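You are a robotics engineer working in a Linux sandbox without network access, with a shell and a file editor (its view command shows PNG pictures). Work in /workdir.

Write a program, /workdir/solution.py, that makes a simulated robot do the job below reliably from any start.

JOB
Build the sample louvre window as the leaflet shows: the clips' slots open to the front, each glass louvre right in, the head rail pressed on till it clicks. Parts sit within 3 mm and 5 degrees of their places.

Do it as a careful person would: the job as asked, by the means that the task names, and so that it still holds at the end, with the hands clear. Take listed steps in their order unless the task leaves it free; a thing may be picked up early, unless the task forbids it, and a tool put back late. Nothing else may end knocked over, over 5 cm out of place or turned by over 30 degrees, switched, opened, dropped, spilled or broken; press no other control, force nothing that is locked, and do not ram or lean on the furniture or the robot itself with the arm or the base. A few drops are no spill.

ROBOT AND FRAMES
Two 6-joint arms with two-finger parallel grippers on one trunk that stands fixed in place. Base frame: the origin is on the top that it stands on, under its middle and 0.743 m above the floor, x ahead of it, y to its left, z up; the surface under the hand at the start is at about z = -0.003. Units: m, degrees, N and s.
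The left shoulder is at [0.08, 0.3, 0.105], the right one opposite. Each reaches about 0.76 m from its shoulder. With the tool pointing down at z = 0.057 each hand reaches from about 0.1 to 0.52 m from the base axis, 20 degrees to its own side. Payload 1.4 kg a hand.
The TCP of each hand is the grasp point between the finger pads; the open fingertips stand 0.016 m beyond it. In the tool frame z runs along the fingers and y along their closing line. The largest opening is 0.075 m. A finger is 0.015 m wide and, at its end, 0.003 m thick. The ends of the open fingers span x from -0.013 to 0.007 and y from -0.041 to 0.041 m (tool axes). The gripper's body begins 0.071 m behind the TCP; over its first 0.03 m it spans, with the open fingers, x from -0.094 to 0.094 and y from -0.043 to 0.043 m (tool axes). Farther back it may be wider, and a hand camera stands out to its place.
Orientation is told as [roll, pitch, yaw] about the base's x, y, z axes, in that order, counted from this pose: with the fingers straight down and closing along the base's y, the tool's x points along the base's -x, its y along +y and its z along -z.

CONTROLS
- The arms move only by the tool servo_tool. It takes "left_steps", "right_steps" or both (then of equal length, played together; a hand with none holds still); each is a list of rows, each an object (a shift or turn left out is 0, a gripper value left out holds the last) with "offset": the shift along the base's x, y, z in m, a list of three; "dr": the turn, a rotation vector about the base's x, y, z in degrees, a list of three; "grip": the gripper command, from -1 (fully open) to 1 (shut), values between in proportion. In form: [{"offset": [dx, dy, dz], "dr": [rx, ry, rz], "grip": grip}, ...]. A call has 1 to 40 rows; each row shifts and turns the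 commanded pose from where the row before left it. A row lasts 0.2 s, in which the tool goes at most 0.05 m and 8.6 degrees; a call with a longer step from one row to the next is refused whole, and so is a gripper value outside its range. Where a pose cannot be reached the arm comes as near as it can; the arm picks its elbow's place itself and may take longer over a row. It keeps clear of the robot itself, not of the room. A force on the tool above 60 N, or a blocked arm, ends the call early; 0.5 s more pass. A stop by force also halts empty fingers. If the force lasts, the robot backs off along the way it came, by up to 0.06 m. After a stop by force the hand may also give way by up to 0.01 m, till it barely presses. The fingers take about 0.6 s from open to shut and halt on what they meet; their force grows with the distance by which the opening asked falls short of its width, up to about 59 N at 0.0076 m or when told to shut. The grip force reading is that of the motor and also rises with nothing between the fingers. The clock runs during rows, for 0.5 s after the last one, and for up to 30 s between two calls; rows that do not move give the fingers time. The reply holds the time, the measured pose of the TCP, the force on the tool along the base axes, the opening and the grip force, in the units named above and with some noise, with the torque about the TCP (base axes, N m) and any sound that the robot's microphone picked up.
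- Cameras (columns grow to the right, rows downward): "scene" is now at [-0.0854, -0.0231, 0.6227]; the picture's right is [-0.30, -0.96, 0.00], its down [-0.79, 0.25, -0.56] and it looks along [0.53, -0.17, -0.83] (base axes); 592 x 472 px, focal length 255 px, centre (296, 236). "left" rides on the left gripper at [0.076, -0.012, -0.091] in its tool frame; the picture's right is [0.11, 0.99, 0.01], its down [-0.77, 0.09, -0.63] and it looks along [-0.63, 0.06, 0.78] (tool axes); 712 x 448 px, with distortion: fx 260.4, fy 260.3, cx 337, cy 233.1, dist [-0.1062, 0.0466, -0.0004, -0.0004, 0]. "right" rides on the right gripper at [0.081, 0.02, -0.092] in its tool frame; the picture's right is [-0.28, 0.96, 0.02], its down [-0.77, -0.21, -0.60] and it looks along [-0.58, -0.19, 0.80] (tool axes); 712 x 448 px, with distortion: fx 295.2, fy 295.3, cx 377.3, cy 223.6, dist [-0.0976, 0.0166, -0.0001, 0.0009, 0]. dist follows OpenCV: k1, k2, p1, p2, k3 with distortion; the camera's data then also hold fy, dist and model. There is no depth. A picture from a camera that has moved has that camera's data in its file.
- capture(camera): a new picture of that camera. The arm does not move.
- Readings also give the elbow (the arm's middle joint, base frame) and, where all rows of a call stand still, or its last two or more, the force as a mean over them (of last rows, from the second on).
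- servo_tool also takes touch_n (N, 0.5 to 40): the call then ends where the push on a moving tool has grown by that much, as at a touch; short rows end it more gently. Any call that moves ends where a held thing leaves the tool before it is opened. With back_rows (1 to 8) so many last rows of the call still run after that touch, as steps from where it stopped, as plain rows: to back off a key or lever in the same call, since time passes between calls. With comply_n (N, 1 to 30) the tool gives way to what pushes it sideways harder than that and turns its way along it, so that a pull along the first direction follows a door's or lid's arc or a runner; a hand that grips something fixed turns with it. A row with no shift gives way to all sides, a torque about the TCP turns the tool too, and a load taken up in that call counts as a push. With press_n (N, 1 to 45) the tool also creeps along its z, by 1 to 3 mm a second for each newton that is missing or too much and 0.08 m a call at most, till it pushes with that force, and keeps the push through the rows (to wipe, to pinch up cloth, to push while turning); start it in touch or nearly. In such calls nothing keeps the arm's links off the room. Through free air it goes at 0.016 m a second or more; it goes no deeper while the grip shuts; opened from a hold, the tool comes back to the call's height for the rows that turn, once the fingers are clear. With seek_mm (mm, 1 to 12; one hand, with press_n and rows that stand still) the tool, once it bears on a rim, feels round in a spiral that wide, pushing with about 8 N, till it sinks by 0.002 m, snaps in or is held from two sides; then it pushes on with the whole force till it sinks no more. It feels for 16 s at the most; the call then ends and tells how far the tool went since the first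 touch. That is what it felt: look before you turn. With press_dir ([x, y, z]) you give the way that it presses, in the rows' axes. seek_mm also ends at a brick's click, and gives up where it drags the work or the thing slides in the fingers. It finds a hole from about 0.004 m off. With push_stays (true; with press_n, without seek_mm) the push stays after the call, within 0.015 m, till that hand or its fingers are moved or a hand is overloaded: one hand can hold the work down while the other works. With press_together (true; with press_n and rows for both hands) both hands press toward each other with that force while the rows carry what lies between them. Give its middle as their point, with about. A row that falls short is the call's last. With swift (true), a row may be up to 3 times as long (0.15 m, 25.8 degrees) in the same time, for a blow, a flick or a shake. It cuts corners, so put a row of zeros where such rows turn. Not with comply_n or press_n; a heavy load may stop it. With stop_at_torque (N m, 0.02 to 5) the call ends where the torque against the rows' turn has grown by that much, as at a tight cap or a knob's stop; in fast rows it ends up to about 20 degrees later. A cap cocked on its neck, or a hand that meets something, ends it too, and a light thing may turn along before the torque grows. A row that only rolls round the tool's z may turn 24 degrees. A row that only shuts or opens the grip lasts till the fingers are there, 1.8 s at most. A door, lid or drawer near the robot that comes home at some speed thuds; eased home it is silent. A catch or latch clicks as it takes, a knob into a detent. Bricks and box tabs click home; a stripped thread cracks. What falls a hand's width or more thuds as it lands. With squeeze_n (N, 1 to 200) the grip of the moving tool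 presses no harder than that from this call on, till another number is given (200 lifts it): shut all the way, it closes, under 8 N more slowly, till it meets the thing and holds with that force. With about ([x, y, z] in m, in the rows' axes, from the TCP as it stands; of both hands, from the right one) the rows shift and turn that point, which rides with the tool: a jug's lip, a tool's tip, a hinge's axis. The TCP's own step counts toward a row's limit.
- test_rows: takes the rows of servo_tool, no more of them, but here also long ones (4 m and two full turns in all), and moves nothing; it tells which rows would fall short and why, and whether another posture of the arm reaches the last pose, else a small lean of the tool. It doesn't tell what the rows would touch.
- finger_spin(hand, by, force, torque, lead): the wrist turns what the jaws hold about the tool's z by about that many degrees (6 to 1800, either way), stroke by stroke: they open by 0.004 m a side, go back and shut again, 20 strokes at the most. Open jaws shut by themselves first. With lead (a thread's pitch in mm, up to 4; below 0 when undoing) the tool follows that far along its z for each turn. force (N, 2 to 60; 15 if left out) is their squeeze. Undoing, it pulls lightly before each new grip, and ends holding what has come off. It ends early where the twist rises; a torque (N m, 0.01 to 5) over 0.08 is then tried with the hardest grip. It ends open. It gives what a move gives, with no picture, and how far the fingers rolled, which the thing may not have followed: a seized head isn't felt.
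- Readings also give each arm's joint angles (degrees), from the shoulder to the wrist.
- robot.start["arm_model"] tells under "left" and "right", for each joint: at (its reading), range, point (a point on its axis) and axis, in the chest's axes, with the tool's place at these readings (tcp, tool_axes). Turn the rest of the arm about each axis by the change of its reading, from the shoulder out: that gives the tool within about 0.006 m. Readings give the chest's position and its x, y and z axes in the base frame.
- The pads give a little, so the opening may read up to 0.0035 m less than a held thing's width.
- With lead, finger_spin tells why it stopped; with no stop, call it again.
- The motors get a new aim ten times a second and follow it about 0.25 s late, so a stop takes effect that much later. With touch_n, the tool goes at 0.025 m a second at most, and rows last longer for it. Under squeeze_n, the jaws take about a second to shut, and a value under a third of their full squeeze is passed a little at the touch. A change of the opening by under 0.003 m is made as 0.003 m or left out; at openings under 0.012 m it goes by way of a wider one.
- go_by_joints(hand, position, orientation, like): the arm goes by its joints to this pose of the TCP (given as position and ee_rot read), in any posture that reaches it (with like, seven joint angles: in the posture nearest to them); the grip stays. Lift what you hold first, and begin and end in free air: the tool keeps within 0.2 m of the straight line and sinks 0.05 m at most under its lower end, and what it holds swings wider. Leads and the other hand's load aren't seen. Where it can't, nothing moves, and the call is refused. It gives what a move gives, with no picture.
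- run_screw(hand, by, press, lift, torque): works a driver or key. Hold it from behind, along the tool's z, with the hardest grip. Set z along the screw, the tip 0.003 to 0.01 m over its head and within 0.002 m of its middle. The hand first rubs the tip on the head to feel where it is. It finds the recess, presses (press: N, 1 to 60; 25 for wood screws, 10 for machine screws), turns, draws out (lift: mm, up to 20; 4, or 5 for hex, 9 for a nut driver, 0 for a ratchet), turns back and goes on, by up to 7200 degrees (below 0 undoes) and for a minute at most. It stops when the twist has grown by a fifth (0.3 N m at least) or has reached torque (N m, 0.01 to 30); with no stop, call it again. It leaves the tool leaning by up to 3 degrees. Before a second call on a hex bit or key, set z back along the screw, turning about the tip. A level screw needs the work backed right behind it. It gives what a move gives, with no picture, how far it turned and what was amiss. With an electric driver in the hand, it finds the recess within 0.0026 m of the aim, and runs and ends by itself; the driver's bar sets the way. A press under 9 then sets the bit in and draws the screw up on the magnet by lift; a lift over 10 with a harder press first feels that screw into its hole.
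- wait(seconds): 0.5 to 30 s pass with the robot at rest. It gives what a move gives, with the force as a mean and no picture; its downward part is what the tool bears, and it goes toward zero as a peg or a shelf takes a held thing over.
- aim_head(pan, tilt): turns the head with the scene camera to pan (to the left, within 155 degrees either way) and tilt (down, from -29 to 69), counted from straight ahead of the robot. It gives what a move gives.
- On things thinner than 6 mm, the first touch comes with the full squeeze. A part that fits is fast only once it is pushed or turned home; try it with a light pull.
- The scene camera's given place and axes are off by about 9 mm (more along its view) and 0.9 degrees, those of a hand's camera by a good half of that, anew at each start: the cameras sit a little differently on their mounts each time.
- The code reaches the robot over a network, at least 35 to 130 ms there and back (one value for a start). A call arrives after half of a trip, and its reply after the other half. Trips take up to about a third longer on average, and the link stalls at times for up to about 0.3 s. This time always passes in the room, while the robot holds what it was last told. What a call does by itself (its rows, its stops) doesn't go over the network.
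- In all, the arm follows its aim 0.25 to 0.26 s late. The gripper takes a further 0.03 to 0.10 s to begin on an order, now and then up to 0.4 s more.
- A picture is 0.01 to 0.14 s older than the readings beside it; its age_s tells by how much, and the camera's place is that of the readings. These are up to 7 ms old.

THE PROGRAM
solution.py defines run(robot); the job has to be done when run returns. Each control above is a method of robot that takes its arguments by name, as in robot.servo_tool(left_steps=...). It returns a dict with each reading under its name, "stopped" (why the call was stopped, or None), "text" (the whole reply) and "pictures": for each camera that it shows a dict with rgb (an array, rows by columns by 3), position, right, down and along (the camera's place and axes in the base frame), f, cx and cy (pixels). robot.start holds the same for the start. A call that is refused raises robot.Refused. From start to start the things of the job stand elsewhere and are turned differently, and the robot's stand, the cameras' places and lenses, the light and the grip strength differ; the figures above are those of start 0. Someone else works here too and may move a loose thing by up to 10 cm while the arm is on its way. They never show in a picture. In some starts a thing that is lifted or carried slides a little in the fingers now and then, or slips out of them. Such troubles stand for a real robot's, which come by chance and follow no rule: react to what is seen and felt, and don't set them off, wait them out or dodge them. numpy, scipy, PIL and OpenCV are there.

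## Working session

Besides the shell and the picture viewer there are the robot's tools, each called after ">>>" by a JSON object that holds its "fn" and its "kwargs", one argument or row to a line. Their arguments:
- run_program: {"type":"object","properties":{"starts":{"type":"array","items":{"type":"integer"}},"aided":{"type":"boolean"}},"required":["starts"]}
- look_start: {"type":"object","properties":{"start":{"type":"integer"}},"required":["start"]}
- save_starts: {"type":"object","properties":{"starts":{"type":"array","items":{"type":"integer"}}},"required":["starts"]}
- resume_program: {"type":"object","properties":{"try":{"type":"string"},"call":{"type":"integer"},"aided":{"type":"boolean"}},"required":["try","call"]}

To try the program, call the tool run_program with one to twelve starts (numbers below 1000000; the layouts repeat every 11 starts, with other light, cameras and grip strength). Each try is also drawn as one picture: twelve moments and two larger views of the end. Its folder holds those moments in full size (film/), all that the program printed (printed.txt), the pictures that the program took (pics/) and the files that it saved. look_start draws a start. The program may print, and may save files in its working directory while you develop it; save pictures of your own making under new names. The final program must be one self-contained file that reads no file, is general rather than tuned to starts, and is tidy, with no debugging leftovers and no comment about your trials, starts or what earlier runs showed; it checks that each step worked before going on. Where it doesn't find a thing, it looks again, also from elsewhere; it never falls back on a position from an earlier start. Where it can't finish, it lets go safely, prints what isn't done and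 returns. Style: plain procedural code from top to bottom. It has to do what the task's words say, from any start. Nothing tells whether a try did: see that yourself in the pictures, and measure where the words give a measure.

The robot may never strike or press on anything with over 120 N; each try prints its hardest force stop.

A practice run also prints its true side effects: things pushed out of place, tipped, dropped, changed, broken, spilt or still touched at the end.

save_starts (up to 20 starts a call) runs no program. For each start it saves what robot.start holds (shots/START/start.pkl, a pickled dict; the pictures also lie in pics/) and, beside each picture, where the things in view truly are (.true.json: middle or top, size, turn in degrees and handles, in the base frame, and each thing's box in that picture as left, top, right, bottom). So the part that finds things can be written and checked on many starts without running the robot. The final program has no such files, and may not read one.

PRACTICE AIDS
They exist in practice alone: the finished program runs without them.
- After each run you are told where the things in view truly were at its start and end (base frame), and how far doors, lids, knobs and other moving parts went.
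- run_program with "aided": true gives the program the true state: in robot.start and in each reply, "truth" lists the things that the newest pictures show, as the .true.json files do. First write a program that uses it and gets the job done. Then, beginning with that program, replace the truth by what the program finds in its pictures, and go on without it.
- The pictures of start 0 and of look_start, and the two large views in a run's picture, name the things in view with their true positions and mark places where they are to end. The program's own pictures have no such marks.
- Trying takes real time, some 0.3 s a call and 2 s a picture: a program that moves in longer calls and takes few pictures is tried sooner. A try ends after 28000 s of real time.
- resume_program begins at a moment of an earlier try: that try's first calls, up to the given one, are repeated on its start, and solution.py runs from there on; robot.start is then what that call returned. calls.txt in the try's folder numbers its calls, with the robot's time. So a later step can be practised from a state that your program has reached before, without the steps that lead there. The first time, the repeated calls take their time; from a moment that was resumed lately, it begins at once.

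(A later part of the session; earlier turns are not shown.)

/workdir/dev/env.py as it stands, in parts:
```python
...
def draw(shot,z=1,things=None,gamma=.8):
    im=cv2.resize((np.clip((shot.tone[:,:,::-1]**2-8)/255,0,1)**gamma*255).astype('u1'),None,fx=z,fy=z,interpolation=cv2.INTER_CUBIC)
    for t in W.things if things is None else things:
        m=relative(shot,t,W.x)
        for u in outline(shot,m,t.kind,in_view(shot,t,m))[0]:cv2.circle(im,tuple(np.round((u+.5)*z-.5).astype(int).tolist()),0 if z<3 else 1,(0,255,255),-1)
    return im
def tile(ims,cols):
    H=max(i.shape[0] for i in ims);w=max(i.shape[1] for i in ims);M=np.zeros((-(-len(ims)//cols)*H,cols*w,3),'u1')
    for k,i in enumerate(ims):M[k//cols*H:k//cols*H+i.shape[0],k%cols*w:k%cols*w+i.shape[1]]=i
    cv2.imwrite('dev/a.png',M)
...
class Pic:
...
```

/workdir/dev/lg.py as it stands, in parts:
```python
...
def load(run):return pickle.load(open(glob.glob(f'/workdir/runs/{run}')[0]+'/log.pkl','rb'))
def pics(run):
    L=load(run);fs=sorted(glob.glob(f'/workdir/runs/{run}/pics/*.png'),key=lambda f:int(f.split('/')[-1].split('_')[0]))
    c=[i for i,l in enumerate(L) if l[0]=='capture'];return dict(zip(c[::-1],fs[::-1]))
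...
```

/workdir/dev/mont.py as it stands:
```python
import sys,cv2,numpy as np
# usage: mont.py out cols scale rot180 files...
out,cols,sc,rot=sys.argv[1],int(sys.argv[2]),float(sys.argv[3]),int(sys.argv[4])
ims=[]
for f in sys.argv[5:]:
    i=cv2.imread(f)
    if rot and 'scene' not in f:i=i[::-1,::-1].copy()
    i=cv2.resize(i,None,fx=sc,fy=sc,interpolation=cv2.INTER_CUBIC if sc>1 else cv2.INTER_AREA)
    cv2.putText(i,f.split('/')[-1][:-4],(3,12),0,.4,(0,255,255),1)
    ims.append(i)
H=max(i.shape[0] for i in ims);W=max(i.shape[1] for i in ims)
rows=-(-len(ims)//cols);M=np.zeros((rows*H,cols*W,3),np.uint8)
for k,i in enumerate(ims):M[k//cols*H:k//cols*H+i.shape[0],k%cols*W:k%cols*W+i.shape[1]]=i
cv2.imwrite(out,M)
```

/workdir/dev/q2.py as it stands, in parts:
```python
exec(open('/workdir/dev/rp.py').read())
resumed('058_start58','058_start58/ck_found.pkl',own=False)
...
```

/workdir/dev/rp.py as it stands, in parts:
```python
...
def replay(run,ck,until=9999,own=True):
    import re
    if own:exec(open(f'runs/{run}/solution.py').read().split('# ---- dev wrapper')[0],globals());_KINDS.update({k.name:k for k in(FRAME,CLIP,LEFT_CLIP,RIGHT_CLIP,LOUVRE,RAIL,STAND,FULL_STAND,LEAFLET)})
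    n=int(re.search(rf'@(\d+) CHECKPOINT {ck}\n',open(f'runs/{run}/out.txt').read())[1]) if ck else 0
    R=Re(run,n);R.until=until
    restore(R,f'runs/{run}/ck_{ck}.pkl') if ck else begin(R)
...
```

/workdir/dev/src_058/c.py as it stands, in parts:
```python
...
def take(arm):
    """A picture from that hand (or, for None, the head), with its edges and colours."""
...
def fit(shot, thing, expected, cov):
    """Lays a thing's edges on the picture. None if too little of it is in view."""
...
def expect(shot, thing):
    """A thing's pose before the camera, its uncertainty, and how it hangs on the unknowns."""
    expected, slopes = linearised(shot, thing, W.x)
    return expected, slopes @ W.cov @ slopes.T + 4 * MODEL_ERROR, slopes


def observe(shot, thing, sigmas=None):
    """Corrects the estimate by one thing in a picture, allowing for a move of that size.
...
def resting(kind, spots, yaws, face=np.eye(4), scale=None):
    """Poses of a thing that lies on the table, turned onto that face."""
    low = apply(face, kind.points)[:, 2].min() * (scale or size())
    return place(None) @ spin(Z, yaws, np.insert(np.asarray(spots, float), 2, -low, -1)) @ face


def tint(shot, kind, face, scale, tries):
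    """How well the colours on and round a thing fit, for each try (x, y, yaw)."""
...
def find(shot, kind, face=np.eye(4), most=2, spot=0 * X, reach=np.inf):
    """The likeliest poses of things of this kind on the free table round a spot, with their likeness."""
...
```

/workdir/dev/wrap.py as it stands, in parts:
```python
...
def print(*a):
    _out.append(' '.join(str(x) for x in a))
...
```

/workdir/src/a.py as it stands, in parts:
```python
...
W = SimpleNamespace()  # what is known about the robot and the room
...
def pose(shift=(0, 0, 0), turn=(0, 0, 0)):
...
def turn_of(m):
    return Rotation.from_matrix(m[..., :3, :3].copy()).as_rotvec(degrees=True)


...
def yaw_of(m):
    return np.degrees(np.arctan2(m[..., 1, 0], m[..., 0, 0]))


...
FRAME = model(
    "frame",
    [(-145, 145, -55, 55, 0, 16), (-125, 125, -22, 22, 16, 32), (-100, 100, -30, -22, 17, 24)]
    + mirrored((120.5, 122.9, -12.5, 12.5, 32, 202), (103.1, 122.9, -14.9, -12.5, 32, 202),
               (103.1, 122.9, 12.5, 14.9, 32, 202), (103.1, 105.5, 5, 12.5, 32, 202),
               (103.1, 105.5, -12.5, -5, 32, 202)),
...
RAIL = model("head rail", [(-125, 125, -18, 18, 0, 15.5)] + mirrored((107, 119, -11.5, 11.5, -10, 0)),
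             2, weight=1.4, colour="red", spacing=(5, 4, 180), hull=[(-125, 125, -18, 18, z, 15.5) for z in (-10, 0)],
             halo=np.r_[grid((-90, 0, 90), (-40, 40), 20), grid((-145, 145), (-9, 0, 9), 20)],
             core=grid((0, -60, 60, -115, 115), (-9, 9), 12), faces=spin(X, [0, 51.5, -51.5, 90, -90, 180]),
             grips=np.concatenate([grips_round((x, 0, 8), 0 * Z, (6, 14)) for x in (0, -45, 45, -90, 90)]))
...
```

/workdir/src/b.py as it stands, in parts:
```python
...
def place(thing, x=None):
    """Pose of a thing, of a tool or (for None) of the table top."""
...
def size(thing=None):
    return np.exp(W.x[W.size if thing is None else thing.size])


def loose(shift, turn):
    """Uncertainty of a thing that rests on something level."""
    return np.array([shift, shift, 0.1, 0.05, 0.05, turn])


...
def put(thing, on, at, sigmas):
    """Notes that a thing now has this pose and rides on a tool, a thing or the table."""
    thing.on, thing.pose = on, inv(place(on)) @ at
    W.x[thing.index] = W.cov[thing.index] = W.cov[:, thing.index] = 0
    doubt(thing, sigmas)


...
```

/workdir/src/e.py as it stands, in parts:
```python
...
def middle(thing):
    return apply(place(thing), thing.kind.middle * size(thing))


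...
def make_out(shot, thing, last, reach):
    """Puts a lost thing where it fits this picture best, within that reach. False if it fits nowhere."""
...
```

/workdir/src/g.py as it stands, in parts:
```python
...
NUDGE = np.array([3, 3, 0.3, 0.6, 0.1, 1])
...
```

```bash
cd /workdir && cat src/a.py src/b.py
```

```text
"""Builds the sample louvre window: four times two clips and a louvre, then the head rail.

Lengths are in mm, angles in degrees and poses are 4 x 4 matrices. One Kalman filter holds
the errors of the arms and cameras and the poses of all things. It is fed by fitting the
edges of box models to the pictures.
"""
import itertools
from types import SimpleNamespace

import cv2
import numpy as np
from scipy.linalg import block_diag
from scipy.sparse.csgraph import dijkstra
from scipy.spatial.distance import cdist
from scipy.spatial.transform import Rotation

X, Y, Z = np.eye(3)
inv, norm = np.linalg.inv, np.linalg.norm
W = SimpleNamespace()  # what is known about the robot and the room


class Trouble(Exception):
    """A step that has failed and may be tried again."""


class Lost(Exception):
    """A thing that is nowhere to be seen."""


# ------------------------------------------------------------------ geometry


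def pose(shift=(0, 0, 0), turn=(0, 0, 0)):
    shift, turn = np.broadcast_arrays(shift, turn)
    m = np.zeros(shift.shape[:-1] + (4, 4))
    m[..., :3, :3] = Rotation.from_rotvec(np.radians(turn)).as_matrix()
    m[..., :3, 3] = shift
    m[..., 3, 3] = 1
    return m


def spin(axis, angle, shift=(0, 0, 0)):
    return pose(shift, np.multiply.outer(angle, axis))


def turn_of(m):
    return Rotation.from_matrix(m[..., :3, :3].copy()).as_rotvec(degrees=True)


def apply(m, points):
    points = np.asarray(points, float)
    shift = m[..., :3, 3] if points.ndim == 1 else m[..., None, :3, 3]
    return points @ np.swapaxes(m[..., :3, :3], -1, -2) + shift


def plus(m, step):
    """Shifts a pose and turns it about its own origin."""
    out = pose(turn=step[..., 3:]) @ m
    out[..., :3, 3] = m[..., :3, 3] + step[..., :3]
    return out


def minus(a, b):
    return np.concatenate([(a - b)[..., :3, 3], turn_of(a @ inv(b))], -1)


def yaw_of(m):
    return np.degrees(np.arctan2(m[..., 1, 0], m[..., 0, 0]))


def grid(*axes):
    return np.stack(np.meshgrid(*axes, indexing="ij"), -1).reshape(-1, len(axes)).astype(float)


def box_distance(boxes, points):
    """Signed distance to the nearest of the boxes (x0, x1, y0, y1, z0, z1)."""
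    d = np.maximum(boxes[:, ::2] - points[:, None], points[:, None] - boxes[:, 1::2])
    return (norm(np.maximum(d, 0), axis=2) + np.minimum(d.max(2), 0)).min(1)


def behind_boxes(boxes, points, eye):
    ray = (eye - points + 1e-7)[:, None]
    a = (boxes[:, ::2] + 0.15 - points[:, None]) / ray
    b = (boxes[:, 1::2] - 0.15 - points[:, None]) / ray
    enter, leave = np.minimum(a, b).max(2), np.maximum(a, b).min(2)
    return (np.maximum(enter, 0) < np.minimum(leave, 1)).any(1)


def behind_balls(centres, radii, points, eye):
    outside = norm(centres - eye, axis=1) > radii + 15
    centres, radii, ray = centres[outside] - eye, radii[outside], points - eye
    dots, lengths = ray @ centres.T, (ray * ray).sum(1)[:, None]
    along = np.clip(dots / lengths, 0, 1)
    return (along * (along * lengths - 2 * dots) + (centres ** 2).sum(1) < radii ** 2).any(1)


# ------------------------------------------------------------------ the parts at nominal size


def mirrored(*boxes):
    return list(boxes) + [(-b[1], -b[0]) + b[2:] for b in boxes]


def model(name, boxes, step, lines=(), weight=0, **more):
    """A union of boxes, with points and directions along its edges and further lines."""
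    boxes, points, directions = np.array(boxes, float), [], []
    edges = [(np.array(a, float), np.array(b, float), False)
             for line in lines for a, b in zip(line, line[1:])]
    for box in boxes:
        corners = itertools.combinations(grid(*box.reshape(3, 2)), 2)
        edges += [(a, b, True) for a, b in corners if (a != b).sum() == 1]
    for a, b, of_box in edges:
        count, direction = max(1, int(norm(b - a) / step)), (b - a) / norm(b - a)
        p = a + np.outer((np.arange(count) + 0.5) / count, b - a)
        if of_box:
            around = grid((-0.2, 0.2), (-0.2, 0.2)) @ [np.roll(direction, 1), np.roll(direction, 2)]
            p = p[sum(box_distance(boxes, p + d) < 0 for d in around) % 2 == 1]
        points += list(p)
        directions += [direction] * len(p)
    low, high = boxes[:, ::2].min(0), boxes[:, 1::2].max(0)
    hull = np.array(more.pop("hull", [np.c_[low, high].ravel()]), float)
    return SimpleNamespace(name=name, weight=weight, boxes=boxes, hull=hull, points=np.array(points),
                           directions=np.array(directions), corners=grid(*np.c_[low, high]),
                           middle=(low + high) / 2, radius=norm(high - low) / 2, **more)


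def grips_round(point, turn, backs):
    """Tool poses that close along the turned y axis through a point, from all sides."""
    return np.array([pose(point, turn) @ spin(Y, angle) @ spin(Z, flip, (0, 0, -back))
                     for back in backs for flip in (0, 180) for angle in range(0, 360, 10)])


def clip_model(name, side, letter):
    """x runs from the foot to the slotted face; the slot opens toward side * y."""
    boxes = [(-17, -3, -12, 12, -20, 20), (-3, 0.4, -4.5, 4.5, -20, 20), (0.4, 17, -22, 22, -20, 20)]
    slot = [[(17, side * y, z) for y, z in
             ((22, 16.8), (18, 12.2), (-15.8, -11.6), (-12, -17.1), (19.3, 4.8), (22, 4.8))]]
    grips = [grips_round(point, turn, [back]) for back in (8, 17, 24)
             for point, turn in (((8, 0, 0), 0 * Z), ((0, 0, 0), 90 * Z), ((5, 0, 0), 90 * X))]
    faces = np.r_[spin(Y, [0, 90, -90, 180]), spin(X, [90, -90]) @ spin(Z, [30, -30])]  # on a side, it tips back
    return model(name, boxes, 1.5, slot if side else (), side=side, letter=letter, colour="grey",
                 core=grid((-10, 8), (-8, 8), (-10, 15)), spacing=(3, 10, 360),
                 halo=apply(spin(Z, np.arange(0, 360, 30)), (50, 0, 10)), grips=np.concatenate(grips),
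                 faces=faces)


JAMB_X, JAMB_TOP, SILL_TOP, CLIP_X, CLIP_HEIGHT, SLOT_SLOPE = 113, 202, 32, 103, 40, 35

# The frame's front, marked by the nose of the sill, is its -y.
FRAME = model(
    "frame",
    [(-145, 145, -55, 55, 0, 16), (-125, 125, -22, 22, 16, 32), (-100, 100, -30, -22, 17, 24)]
    + mirrored((120.5, 122.9, -12.5, 12.5, 32, 202), (103.1, 122.9, -14.9, -12.5, 32, 202),
               (103.1, 122.9, 12.5, 14.9, 32, 202), (103.1, 105.5, 5, 12.5, 32, 202),
               (103.1, 105.5, -12.5, -5, 32, 202)),
    3, hull=[(-145, 145, -55, 55, 0, 16), (-125, 125, -30, 22, 16, 32)]
    + mirrored((103, 123, -15, 15, 32, 202)), colour="red", spacing=(6, 4, 360), faces=spin(X, [0]),
    halo=grid((-150, 150), (-45, 45), (50, 120, 190)),
    core=np.r_[grid((-113, 113), 0, (130, 70, 100, 160, 190)), grid((0, -70, 70), (-19, 19), 28)])
CLIP = clip_model("clip", 0, None)
LEFT_CLIP = clip_model("left clip", -1, [(6.3, 4), (6.3, -2.9), (11.2, -2.9)])
RIGHT_CLIP = clip_model("right clip", 1, [(11, 3.3), (11, -3.3), (7, -3.3), (6, -1.8), (7, 0.2), (11, 0.2),
                                          (7.8, 0.2), (5.9, 3.2)])
LOUVRE = model("louvre", [(-97.7, 97.7, -3, 3, -35, 35)], 2, weight=2.3,
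               grips=np.array([spin(Y, 180 + tilt, (0, 0, 27)) @ spin(Z, flip)
                               for tilt in (0, 8, -8, 16, -16) for flip in (0, 180)]))
RAIL = model("head rail", [(-125, 125, -18, 18, 0, 15.5)] + mirrored((107, 119, -11.5, 11.5, -10, 0)),
             2, weight=1.4, colour="red", spacing=(5, 4, 180), hull=[(-125, 125, -18, 18, z, 15.5) for z in (-10, 0)],
             halo=np.r_[grid((-90, 0, 90), (-40, 40), 20), grid((-145, 145), (-9, 0, 9), 20)],
             core=grid((0, -60, 60, -115, 115), (-9, 9), 12), faces=spin(X, [0, 51.5, -51.5, 90, -90, 180]),
             grips=np.concatenate([grips_round((x, 0, 8), 0 * Z, (6, 14)) for x in (0, -45, 45, -90, 90)]))
STAND_SLOTS = (-57, -19, 19, 57)
STAND = model("stand", [(-65, 65, -74, 74, 0, 26)], 3)
# The leaflet is a board that leans back, printed with a title and four by three panels.
LEAFLET = model("leaflet", [(-210, 210, 0, 2, 0, 305)], 6,
                hull=[(-212, 212, -2, 60, 0, 307), (-212, 212, 0, 165, 0, 130)])
LEAFLET_INK = np.array([(-198, 158, -1, 1, 275, 297), (103, 195, -1, 1, 25, 62)]
                       + [(x - 30, x + 30, -1, 1, z, z + 60) for x in (-152, -51, 50) for z in (12, 100, 189)]
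                       + [(121, 181, -1, 1, z, z + 60) for z in (100, 189)], float)


def loaded_stand(slots):
    slots = sorted(slots, key=abs)
    return model("stand with louvres", [*STAND.boxes, *[(-97.7, 97.7, y - 3, y + 3, 8, 78) for y in slots]],
                 3, colour="cyan", spacing=(5, 4, 180 if len(slots) == 4 else 360), faces=spin(X, [0]),
                 core=grid((0, -88, 88), slots, (68, 35)),
                 halo=np.r_[grid((-120, 120), slots, 50), grid((-60, 0, 60), (-95, 95), 50)])


FULL_STAND = loaded_stand(STAND_SLOTS)


# ------------------------------------------------------------------ arms

LOWEST = np.array([-148, -88, 26, -88, 2, -118.0])
HIGHEST = np.array([148, 118, 175, 88, 178, 118.0])
WANDER = np.array([0.1, 0.1, 0.1, 0.15, 0.18, 0.22])
DOWN = spin(Y, 180)

# Balls (x, y, z, radius) that cover each link; a finger's are (x, z, radius).
LINK_BALLS = [np.array(balls, float) for balls in (
    [(0, 0, -60, 45), (20, 0, 0, 48)],
    [(0, 0, z, 38) for z in (45, 90, 135, 180)] + [(0, 0, 220, 45), (0, -20, 264, 44), (0, 20, 264, 44)],
    [(10, 0, 55, 50), (55, 0, 60, 42), (245, 0, 60, 42)] + [(x, 0, 60, 32) for x in (100, 135, 170, 205)],
    [(35, 0, -5, 32), (70, 0, -30, 32), (72, 0, -74, 38)],
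    [(-44, 0, z, 30) for z in (-95, -125, -155, -180)] + [(x, 0, -120, 9) for x in (0, 20, 40, 60)]
    + [(x, y, -73, 14) for x in (-85, -58, -30, -2) for y in (-38, -13, 13, 38)])]
FINGER_BALLS = np.array([
    (5, 14, 2), (-4, 14, 2), (4, 7, 3.5), (-6, 7, 3.5), (4, 0, 5), (-8, 0, 5), (4, -8, 7), (-17, -8, 7),
    (3, -18, 9), (-14, -18, 9), (-31, -18, 9), (2, -31, 12), (-22, -31, 12), (-47, -31, 12),
    (1, -50, 16), (-24, -50, 16), (-48, -50, 16), (-72, -52, 16)], float)


def chain(arm, q):
    """Poses of the links at joint angles q; the last one is the tool."""
    q = np.asarray(q, float).T
    turret = spin(Z, q[0], arm.shoulder)
    upper = turret @ spin(Y, q[1], (20, 0, 0))
    fore = upper @ spin(Y, q[2] - 90, (0, 0, 264))
    wrist = fore @ spin(Y, q[3] - 90, (245, 0, 60))
    hand = wrist @ spin(X, 90 - q[4], (0, 0, -74)) @ spin(Z, -q[5]) @ spin(Y, 180, (-44, 0, -166.3))
    return turret, upper, fore, wrist, hand


def angles(arm, m):
    """Joint angles for tool poses; out of reach, they come out beyond their limits."""
    wx, wy, wz = (apply(m, (-44, 0, -166.3)) - arm.shoulder).T
    swing = np.degrees(np.arctan2(wy, wx))
    r = spin(Z, -swing) @ m @ DOWN
    pitch = np.arctan2(r[..., 0, 2], r[..., 2, 2])
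    out, up = np.hypot(wx, wy) - 20 + 74 * np.sin(pitch), wz + 74 * np.cos(pitch)
    a, b, d = 264, np.hypot(245, 60), np.hypot(out, up)
    lean = np.arctan2(out, up) - np.arccos(np.clip((a * a + d * d - b * b) / (2 * a * d), -1, 1))
    elbow = np.pi + np.arctan2(60, 245) - np.arccos(np.clip((a * a + b * b - d * d) / (2 * a * b), -1, 1))
    rest = np.degrees([lean, elbow, pitch + np.pi - lean - elbow,
                       np.arccos(np.clip(-r[..., 1, 2], -1, 1)), -np.arctan2(r[..., 1, 0], r[..., 1, 1])])
    return np.array([swing, *rest]).T


def leeway(q):
    return np.minimum(q - LOWEST, HIGHEST - q).min(-1)


def joint_error(arm, q, x):
    """True less read joint angles: offsets, sag under weight, play and a wandering rest."""
    upper, fore, hand = np.radians(np.cumsum(q[..., 1:4], -1) - (0, 90, 180)).T
    wrist = 0.2 * np.cos(hand) - 1.3 * np.sin(hand)
    elbow = wrist + 4.8 * np.cos(fore) + 1.2 * np.sin(fore)
    load = np.array([0 * hand, elbow + 8.3 * np.sin(upper), elbow, wrist, 0 * hand, 0 * hand]).T
    return (x[..., arm.offset] + (0.07 + x[..., arm.sag]) * load
            - (0.07 + x[..., arm.play]) * arm.flank + x[..., arm.wander])


def footing(arm, x):
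    return plus(pose(arm.shoulder), x[..., arm.base]) @ pose(-arm.shoulder)


def links(arm, q, x):
    """True poses of the links at joint readings q."""
    base = footing(arm, x)
    return [base @ m for m in chain(arm, q + joint_error(arm, q, x))]


def tool(arm, x=None):
    return links(arm, arm.q, W.x if x is None else x)[-1]


def solve(arm, m):
    """Joint readings at which the tool truly has these poses."""
    q = angles(arm, inv(footing(arm, W.x)) @ m)
    return q - joint_error(arm, q, W.x)


def balls(arm, q, width=None):
    """Centres and radii of the balls that cover an arm at joint readings q."""
    x, z, r = FINGER_BALLS.T
    y = (arm.width if width is None else width) / 2 + r
    hand = np.vstack([LINK_BALLS[-1], np.r_[apply(arm.mount, (0, 0, -14)), 19],
                      np.c_[x, y, z, r], np.c_[x, -y, z, r]])
    local = LINK_BALLS[:-1] + [hand]
    return (np.concatenate([apply(m, b[:, :3]) for m, b in zip(links(arm, q, W.x), local)], -2),
            np.concatenate([b[:, 3] for b in local]))


# ------------------------------------------------------------------ the estimate


def unknowns(sigmas):
    index = len(W.x) + np.arange(len(sigmas))
    W.x = np.r_[W.x, np.zeros(len(sigmas))]
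    W.cov = block_diag(W.cov, np.diag(np.square(sigmas)))
    return index


def read_tool(reply, name):
    turn = Rotation.from_euler("xyz", reply[name + "_ee_rot"], degrees=True).as_rotvec(degrees=True)
    return pose(np.multiply(reply[name + "_position"], 1000), turn) @ DOWN


def read_camera(picture):
    axes = np.array([picture["right"], picture["down"], picture["along"]]).T
    return pose(np.multiply(picture["position"], 1000), turn_of(axes))


def new_arm(name, side):
    start = W.robot.start
    at, first = read_tool(start, name), len(W.x)
    arm = SimpleNamespace(
        name=name, shoulder=np.array([60, 300 * side, 105.0]), command=at, flank=np.zeros(6), trim=np.zeros(6),
        width=start[name + "_width"] * 1000, mount=inv(at) @ read_camera(start["pictures"][name]),
        offset=unknowns([0.8, 0.8, 1, 1.5, 2, 3]), sag=unknowns([0.05] * 6),
        play=unknowns([0.07] * 6), wander=unknowns(WANDER), bracket=unknowns([4] * 3 + [0.4] * 3),
        base=unknowns([4, 4, 2, 0.6, 0.6, 0.1]))
    arm.q, arm.bound, arm.failed, arm.index = angles(arm, at), None, [], np.arange(first, len(W.x))
    arm.sigmas = np.sqrt(W.cov[arm.index, arm.index])
    return arm


def begin(robot):
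    W.robot, W.random, W.unseen, W.site = robot, np.random.default_rng(0), 290, None
    W.x, W.cov, W.things, W.fallen, W.heard = np.zeros(0), np.zeros((0, 0)), [], [], ""
    W.table, W.size = unknowns([6, 0.06])
    W.head = unknowns([7, 7, 12, 0.7, 0.7, 0.7])
    W.left, W.right = W.arms = new_arm("left", 1), new_arm("right", -1)


def moved(arm, at):
    """Takes in a new reading of the tool; the farther it went, the less the old error holds."""
    q = angles(arm, at)
    keep = np.exp(-abs(q - arm.q).sum() / 25 - abs(q - arm.q) / 5)
    arm.flank = np.clip(arm.flank + (q - arm.q) / 0.17, -1, 1)
    arm.q, i = q, arm.wander
    W.x[i] *= keep
    W.cov[i] *= keep[:, None]
    W.cov[:, i] *= keep
    W.cov[i, i] += WANDER ** 2 * (1 - keep ** 2)


def other_arm(arm):
    return W.left if arm is W.right else W.right


def is_arm(holder):
    return holder is W.left or holder is W.right


def place(thing, x=None):
    """Pose of a thing, of a tool or (for None) of the table top."""
    x = W.x if x is None else x
    if thing is None:
        return pose(np.multiply.outer(x[..., W.table] - 4, Z))
    if is_arm(thing):
        return tool(thing, x)
    return place(thing.on, x) @ plus(thing.pose, x[..., thing.index])


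def size(thing=None):
    return np.exp(W.x[W.size if thing is None else thing.size])


def loose(shift, turn):
    """Uncertainty of a thing that rests on something level."""
    return np.array([shift, shift, 0.1, 0.05, 0.05, turn])


def doubt(thing, sigmas):
    W.cov[thing.index, thing.index] += np.square(sigmas)


def put(thing, on, at, sigmas):
    """Notes that a thing now has this pose and rides on a tool, a thing or the table."""
    thing.on, thing.pose = on, inv(place(on)) @ at
    W.x[thing.index] = W.cov[thing.index] = W.cov[:, thing.index] = 0
    doubt(thing, sigmas)


def new_thing(kind, on, at, sigmas):
    thing = SimpleNamespace(kind=kind, index=unknowns(np.zeros(6)), size=W.size)
    thing.number = len(W.x) - 6  # dev
    put(thing, on, at, sigmas)
    W.things.append(thing)
    return thing


def held(arm):
    return next((t for t in W.things if t.on is arm), None)


def among(thing, things):
    return any(thing is t for t in things)


def whole(thing):
    """A thing and all that rides on it."""
    return [t for t in W.things if thing and (t is thing or t.on is thing)]
```

```bash
cd /workdir && grep -n "way\|dragged\|found" runs/061_start73/out.txt | head -12; cat > dev/x.py <<'E'
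exec(open('/workdir/dev/rp.py').read())
for ck in 'frame L0 R0 G0 L1 R1 G1 L2 R2 G2 L3 R3 G3'.split():
    replay('061_start73',ck)
    print(ck, place(W.frame)[:3,3].round(1), yaw_of(place(W.frame)).round(1), W.site[:2,3].round(1), yaw_of(W.site).round(1), size().round(3))
E
python dev/x.py; P=runs/061_start73/pics; python - <<'E'
import sys; sys.path.insert(0,'/workdir/dev'); import lg
P=lg.pics('061_start73'); L=lg.load('061_start73')
import os
os.system('python dev/mont.py dev/a.png 3 0.7 1 '+' '.join(P[i] for i in (638,639,641,648,649,651,652,656,659)))
for i in range(635,661):
    n,k,r=L[i]
    if n=='servo_tool':
        a='left' if 'left_steps' in k else 'right'
        print(i,a,len(k[a+'_steps']),r[a+'_position'],r[a+'_force'],r.get('heard'),r['stopped'])
E
```

```text
102:  @40 way [ 324.14 -147.5 ] -133.8079641406113 -149.99999999999997 2
121:  @52 found [411.9   -2.81  25.64] [ -0.01  -0.01 -63.45]
135:  @74 dragged True [-4.83 -4.14  1.21 -0.15 -0.11 -0.11]
144:  @85 found [ 330.71 -145.89  111.86] [  -0.01   -0.03 -150.35]
145:  @85 dragged [ 6.57  1.56 -1.67 -0.03 -0.   -0.35]
440:  @392 found [ 332.76 -154.33  111.87] [  -0.     -0.01 -148.36]
659:  @660 way [ 312.86 -129.45] -142.6951702735011 -146.00000000000003 0
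661:  @660 way [ 312.86 -129.45] -142.6951702735011 -146.00000000000003 0
663:  @660 way [ 312.86 -129.45] -142.6951702735011 -146.00000000000003 0
665:  @660 way [ 312.86 -129.45] -142.6951702735011 -146.00000000000003 0
667:  @660 way [ 312.86 -129.45] -142.6951702735011 -146.00000000000003 0
669:  @660 way [ 312.86 -129.45] -142.6951702735011 -146.00000000000003 0
frame [ 330.7 -145.9    3.7] -150.4 [ 324.1 -147.5] -150.0 1.07
L0 [ 331.7 -144.1    5. ] -149.8 [ 324.1 -147.5] -150.0 1.07
R0 [ 330.9 -144.5    4.3] -149.5 [ 324.1 -147.5] -150.0 1.071
G0 [ 331.9 -146.9    3.6] -149.7 [ 324.1 -147.5] -150.0 1.072
L1 [ 334.4 -148.7    2.8] -147.6 [ 324.1 -147.5] -150.0 1.071
R1 [ 332.6 -151.9    2.7] -147.3 [ 324.1 -147.5] -150.0 1.071
G1 [ 332.4 -152.8    2.7] -147.4 [ 324.1 -147.5] -150.0 1.071
L2 [ 332.2 -153.     3.6] -148.2 [ 324.1 -147.5] -150.0 1.071
R2 [ 332.4 -153.8    3.6] -147.8 [ 324.1 -147.5] -150.0 1.071
G2 [ 331.9 -154.5    3.4] -147.3 [ 324.1 -147.5] -150.0 1.071
L3 [ 337.7 -155.9    2.8] -144.8 [ 324.1 -147.5] -150.0 1.071
R3 [ 338.  -158.8    2.8] -144.2 [ 324.1 -147.5] -150.0 1.071
G3 [ 340.3 -162.3    3. ] -142.7 [ 324.1 -147.5] -150.0 1.071
636 left 20 [0.2654, -0.0706, 0.2647] [-0.1, 0.8, -3.5] None None
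637 right 10 [0.3169, -0.2766, 0.3698] [-1.0, 0.9, -2.6] None None
640 left 4 [0.2692, -0.0797, 0.255] [1.2, 2.6, -3.3] None None
643 left 3 [0.2725, -0.0845, 0.252] [0.6, 0.1, -2.0] None None
644 left 2 [0.2747, -0.0832, 0.2492] [-0.8, 1.3, -3.8] None None
645 left 2 [0.2735, -0.0833, 0.2504] [1.3, 0.3, -3.1] None None
646 left 40 [0.2856, -0.102, 0.2404] [0.2, -0.5, -3.1] None None
647 left 11 [0.2911, -0.106, 0.236] [0.0, -0.1, -1.1] None None
650 left 15 [0.3103, -0.1291, 0.2184] [-1.7, 2.7, -1.5] None None
653 left 2 [0.3078, -0.1296, 0.2172] [2.1, -3.7, 2.3] None None
654 left 1 [0.3081, -0.1296, 0.2171] [-0.8, 0.4, 0.1] None None
655 left 6 [0.2803, -0.093, 0.2477] [0.9, -2.2, -0.3] None None
657 left 21 [0.3122, 0.2352, 0.3591] [-0.5, -0.5, -1.8] None None
658 right 16 [0.2708, -0.1747, 0.2822] [0.6, -0.5, 1.7] None None
660 left 3 [0.3127, 0.2346, 0.359] [0.5, 1.1, 0.7] None None
```

View /workdir/dev/a.png

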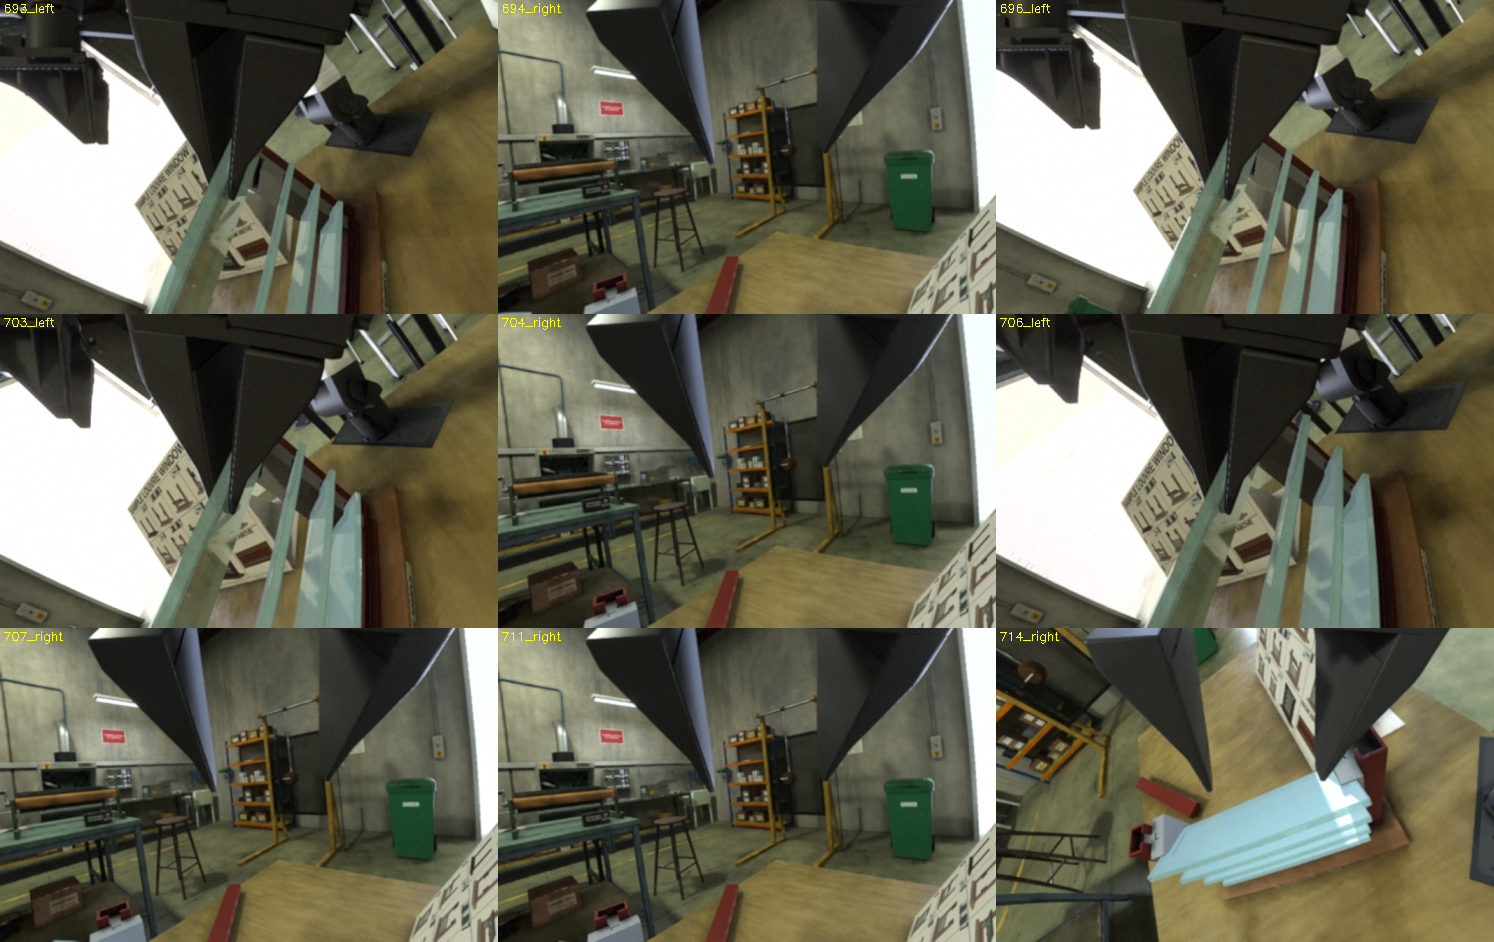

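```bash
cd /workdir && cat runs/060_start74/pics/584_right.json; cat dev/env.py | head -60; cat > dev/x.py <<'E'
exec(open('/workdir/dev/rp.py').read())
import json
replay('061_start74','G3')
class Fk:
    fake=1;Refused=KeyError;log=[]
    def capture(s,camera):
        p=json.load(open(s.f+'.json'));p['rgb']=cv2.imread(s.f+'.png')[:,:,::-1].copy()
        return {'pictures':{camera:p}}
W.robot=R=Fk()
def pic(n):
    R.f='runs/060_start74/pics/'+n
    return take(getattr(W,n.split('_')[1],None))
print(place(W.frame)[:3,3],yaw_of(place(W.frame)))
put(W.frame,None,resting(FRAME,place(W.frame)[:2,3]+(11,2),yaw_of(place(W.frame))-3),loose(3,2))
W.right.width=0
pic('599_left')
for n in '576 574 584 586'.split():
    print(observe(pic(n+'_right'),W.frame,NUDGE))
last=resting(RAIL,(520,-214),70)
ims=[]
for n in '574 576 579 584 586 588 590 593 600 603 605 607 609'.split():
    put(W.rail,None,last,loose(4,4))
    s=pic(n+'_right')
    print(n,make_out(s,W.rail,last,240),middle(W.rail).round(),turn_of(place(W.rail)).round())
E
python dev/x.py
```

```text
{"position": [0.3206, -0.2619, 0.189], "right": [-0.168, 0.9857, 0.0164], "down": [0.3556, 0.0451, 0.9336], "along": [0.9195, 0.1627, -0.358], "f": 264.2, "cx": 353.6, "cy": 223.3, "fy": 264.4, "dist": [-0.0982, 0.0213, -0.0001, 0.001, 0], "model": "radial", "age_s": 0.096}import json,time,sys
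exec(open('dev/fake.py').read())
for _f in sorted(glob.glob('src/*.py')):exec(compile(open(_f).read(),_f,'exec'))
np.set_printoptions(precision=2,suppress=True,linewidth=170)
def trace(*a):pass
def truth(s):
    D={}
    for f in glob.glob(f'shots/{s}/pics/*.true.json'):
        for t in json.load(open(f))['things']: D[(t['name'],tuple(t['centre']))]=t
    return list(D.values())
def loadpic(f):
    c=json.load(open(f[:-4]+'.json'));c['rgb']=cv2.imread(f)[:,:,::-1].copy();return c
def draw(shot,z=1,things=None,gamma=.8):
    im=cv2.resize((np.clip((shot.tone[:,:,::-1]**2-8)/255,0,1)**gamma*255).astype('u1'),None,fx=z,fy=z,interpolation=cv2.INTER_CUBIC)
    for t in W.things if things is None else things:
        m=relative(shot,t,W.x)
        for u in outline(shot,m,t.kind,in_view(shot,t,m))[0]:cv2.circle(im,tuple(np.round((u+.5)*z-.5).astype(int).tolist()),0 if z<3 else 1,(0,255,255),-1)
    return im
def tile(ims,cols):
    H=max(i.shape[0] for i in ims);w=max(i.shape[1] for i in ims);M=np.zeros((-(-len(ims)//cols)*H,cols*w,3),'u1')
    for k,i in enumerate(ims):M[k//cols*H:k//cols*H+i.shape[0],k%cols*w:k%cols*w+i.shape[1]]=i
    cv2.imwrite('dev/a.png',M)
def vs(at,tr,key,per):
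    t=min([t for t in tr if key in t['name']],key=lambda t:norm(np.array(t['centre'][:2])*1e3-at[:2,3]))
    return round(norm(np.array(t['centre'][:2])*1e3-at[:2,3])),round((yaw_of(at)-t['yaw']-180*('right' in t['name'])+per/2)%per-per/2)
_w=open('dev/wrap.py').read();import pickle as _pk;exec(_w[_w.index('def note'):])
def checkpoint(n):pass
def loosen():
    "replay that only follows the log's pictures"
    def skip(until):
        R=W.robot
        while len(R.log)<len(R.all) and R.all[len(R.log)][0] not in until:
            r=R.all[len(R.log)][2];R.log.append(0)
            for each in W.arms:moved(each,read_tool(r,each.name));each.width=r[each.name+'_width']*1e3
        if len(R.log)>=len(R.all):raise End
    def look(arm,*a,**k):
        skip(['capture']);n=W.robot.all[len(W.robot.log)][1]['camera'];return take(getattr(W,n,None))
    globals().update(look=look,rest=lambda a:0,raise_arms=lambda:skip(['aim_head']))
class Pic:
    fake=1;log=[0]
    def capture(s,camera):return {'pictures':{camera:loadpic(s.f)}}
def pic(f):
    W.robot.f=glob.glob(f)[0];n=W.robot.f[:-4].split('_')[-1];return take(getattr(W,n,None))
def crop(shot,thing,z,r,things=None,at=None):
    u=((pixels(shot,apply(relative(shot,thing,W.x),thing.kind.middle if at is None else at))+.5)*z).astype(int)
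    return cv2.getRectSubPix(draw(shot,z,things,.6),(2*r,2*r),(int(u[0]),int(u[1])))
[ 371.12 -143.02   -1.85] -151.7149277938143
True
True
True
True
  @-1 cands [0.7  0.83 0.71 0.69 0.7 ]
574 True [ 389. -177.   15.] [-88. -19.  19.]
  @-1 cands [0.73 0.72]
576 True [ 559. -213.   14.] [-38. -44.  91.]
  @-1 cands [0.78 0.72]
579 True [ 556. -219.   10.] [ 0. -0. 99.]
  @-1 cands []
584 False [ 520. -214.   10.] [ 0.  0. 70.]
  @-1 cands []
586 False [ 520. -214.   10.] [ 0.  0. 70.]
  @-1 cands []
588 False [ 520. -214.   10.] [ 0.  0. 70.]
  @-1 cands [0.81]
590 True [ 552. -207.   14.] [-38. -44.  91.]
  @-1 cands []
593 False [ 520. -214.   10.] [ 0.  0. 70.]
  @-1 cands []
600 False [ 520. -214.   10.] [ 0.  0. 70.]
  @-1 cands [0.91 0.86 0.88 0.7  0.65 0.67 0.7 ]
603 True [ 524. -191.   10.] [ 0.  0. 70.]
  @-1 cands []
605 False [ 520. -214.   10.] [ 0.  0. 70.]
  @-1 cands [0.9  0.69]
607 True [ 511. -220.   10.] [ 0.  0. 70.]
  @-1 cands []
609 False [ 520. -214.   10.] [ 0.  0. 70.]
```

```bash
cd /workdir && cat > dev/x.py <<'E'
exec(open('/workdir/dev/rp.py').read())
replay('061_start74','G3',own=False)
W.robot=Pic()
def P(n):return pic('runs/060_start74/pics/%s_*.png'%n)
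put(W.frame,None,resting(FRAME,place(W.frame)[:2,3]+(11,2),yaw_of(place(W.frame))-3),loose(3,2))
W.right.width=0
P(599)
for n in '576 574 584 586 600 603 605 609'.split():
    print(observe(P(n),W.frame,NUDGE),place(W.frame)[:3,3])
last=resting(RAIL,(514,-216),70)
ims=[]
x0,c0=W.x.copy(),W.cov.copy()
for n in '593 600 603 605 607 609 612 614 616 618 620 622'.split():
    W.x,W.cov=x0.copy(),c0.copy()
    put(W.rail,None,last,loose(5,4))
    s=P(n)
    observe(s,W.frame)
    f=fit(s,W.rail,*expect(s,W.rail)[:2])
    im=draw(s,.6)
    put(W.rail,None,pose(-1000*Z),loose(4,4))
    print(n,f and (round(f.match,2),f.count),'tint',tint(s,RAIL,np.eye(4),size(),np.array([[514,-216,70.]])),[(round(r,2),a[:2,3].round(),yaw_of(a).round()) for r,a in find(s,RAIL,np.eye(4),3,last[:3,3],240)])
    ims+=[im,cv2.resize(np.uint8(255*np.dstack([s.colours['red'][0]]*3)),None,fx=.6,fy=.6)]
tile(ims,4)
E
python dev/x.py
```

```text
True [ 381.06 -142.59   -1.8 ]
True [ 380.66 -141.26   -1.82]
True [ 380.7  -141.47   -1.82]
True [ 380.45 -141.71   -1.82]
True [ 380.7  -141.77   -1.84]
True [ 380.85 -141.67   -1.87]
True [ 380.87 -142.06   -1.84]
True [ 381.   -142.11   -1.81]
593 (np.float64(0.22), 155) tint [0.23] [(np.float64(0.38), array([ 556., -217.]), np.float64(99.0)), (np.float64(0.21), array([ 547., -159.]), np.float64(99.0)), (np.float64(0.19), array([ 571., -269.]), np.float64(99.0))]
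600 (np.float64(0.58), 287) tint [1.] [(np.float64(0.53), array([ 514., -219.]), np.float64(70.0)), (np.float64(0.33), array([ 525., -188.]), np.float64(70.0)), (np.float64(0.33), array([ 498., -264.]), np.float64(70.0))]
603 (np.float64(0.73), 163) tint [0.58] [(np.float64(0.38), array([ 532., -171.]), np.float64(70.0)), (np.float64(0.36), array([ 518., -208.]), np.float64(70.0)), (np.float64(0.33), array([ 542., -144.]), np.float64(70.0))]
605 (np.float64(0.33), 294) tint [1.] [(np.float64(0.45), array([ 509., -217.]), np.float64(70.0)), (np.float64(0.31), array([ 499., -245.]), np.float64(70.0)), (np.float64(0.27), array([ 527., -179.]), np.float64(68.0))]
607 (np.float64(0.75), 157) tint [0.66] [(np.float64(0.37), array([ 513., -219.]), np.float64(70.0)), (np.float64(0.33), array([ 498., -259.]), np.float64(69.0)), (np.float64(0.28), array([ 479., -307.]), np.float64(69.0))]
609 (np.float64(0.44), 223) tint [1.] [(np.float64(0.39), array([ 505., -216.]), np.float64(70.0)), (np.float64(0.32), array([ 524., -209.]), np.float64(71.0)), (np.float64(0.28), array([ 510., -245.]), np.float64(69.0))]
612 (np.float64(0.52), 35) tint [0.6] [(np.float64(0.27), array([ 517., -219.]), np.float64(72.0)), (np.float64(0.27), array([ 502., -267.]), np.float64(72.0)), (np.float64(0.23), array([ 523., -199.]), np.float64(73.0))]
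614 (np.float64(0.43), 264) tint [1.] [(np.float64(0.39), array([ 510., -219.]), np.float64(68.0)), (np.float64(0.28), array([ 491., -263.]), np.float64(69.0)), (np.float64(0.26), array([ 519., -185.]), np.float64(70.0))]
616 (np.float64(0.33), 78) tint [0.59] [(np.float64(0.2), array([ 532., -162.]), np.float64(67.0)), (np.float64(0.13), array([ 555., -108.]), np.float64(67.0)), (np.float64(0.08), array([ 455., -321.]), np.float64(79.0))]
618 (np.float64(0.48), 227) tint [0.88] [(np.float64(0.38), array([ 511., -222.]), np.float64(68.0)), (np.float64(0.33), array([ 522., -186.]), np.float64(69.0)), (np.float64(0.29), array([ 494., -260.]), np.float64(69.0))]
620 (np.float64(0.44), 168) tint [0.6] [(np.float64(0.2), array([ 500., -244.]), np.float64(69.0)), (np.float64(0.2), array([ 492., -276.]), np.float64(71.0)), (np.float64(0.18), array([ 471., -319.]), np.float64(69.0))]
622 (np.float64(0.56), 161) tint [1.] [(np.float64(0.6), array([ 510., -230.]), np.float64(69.0)), (np.float64(0.48), array([ 527., -186.]), np.float64(70.0)), (np.float64(0.45), array([ 501., -258.]), np.float64(71.0))]
```

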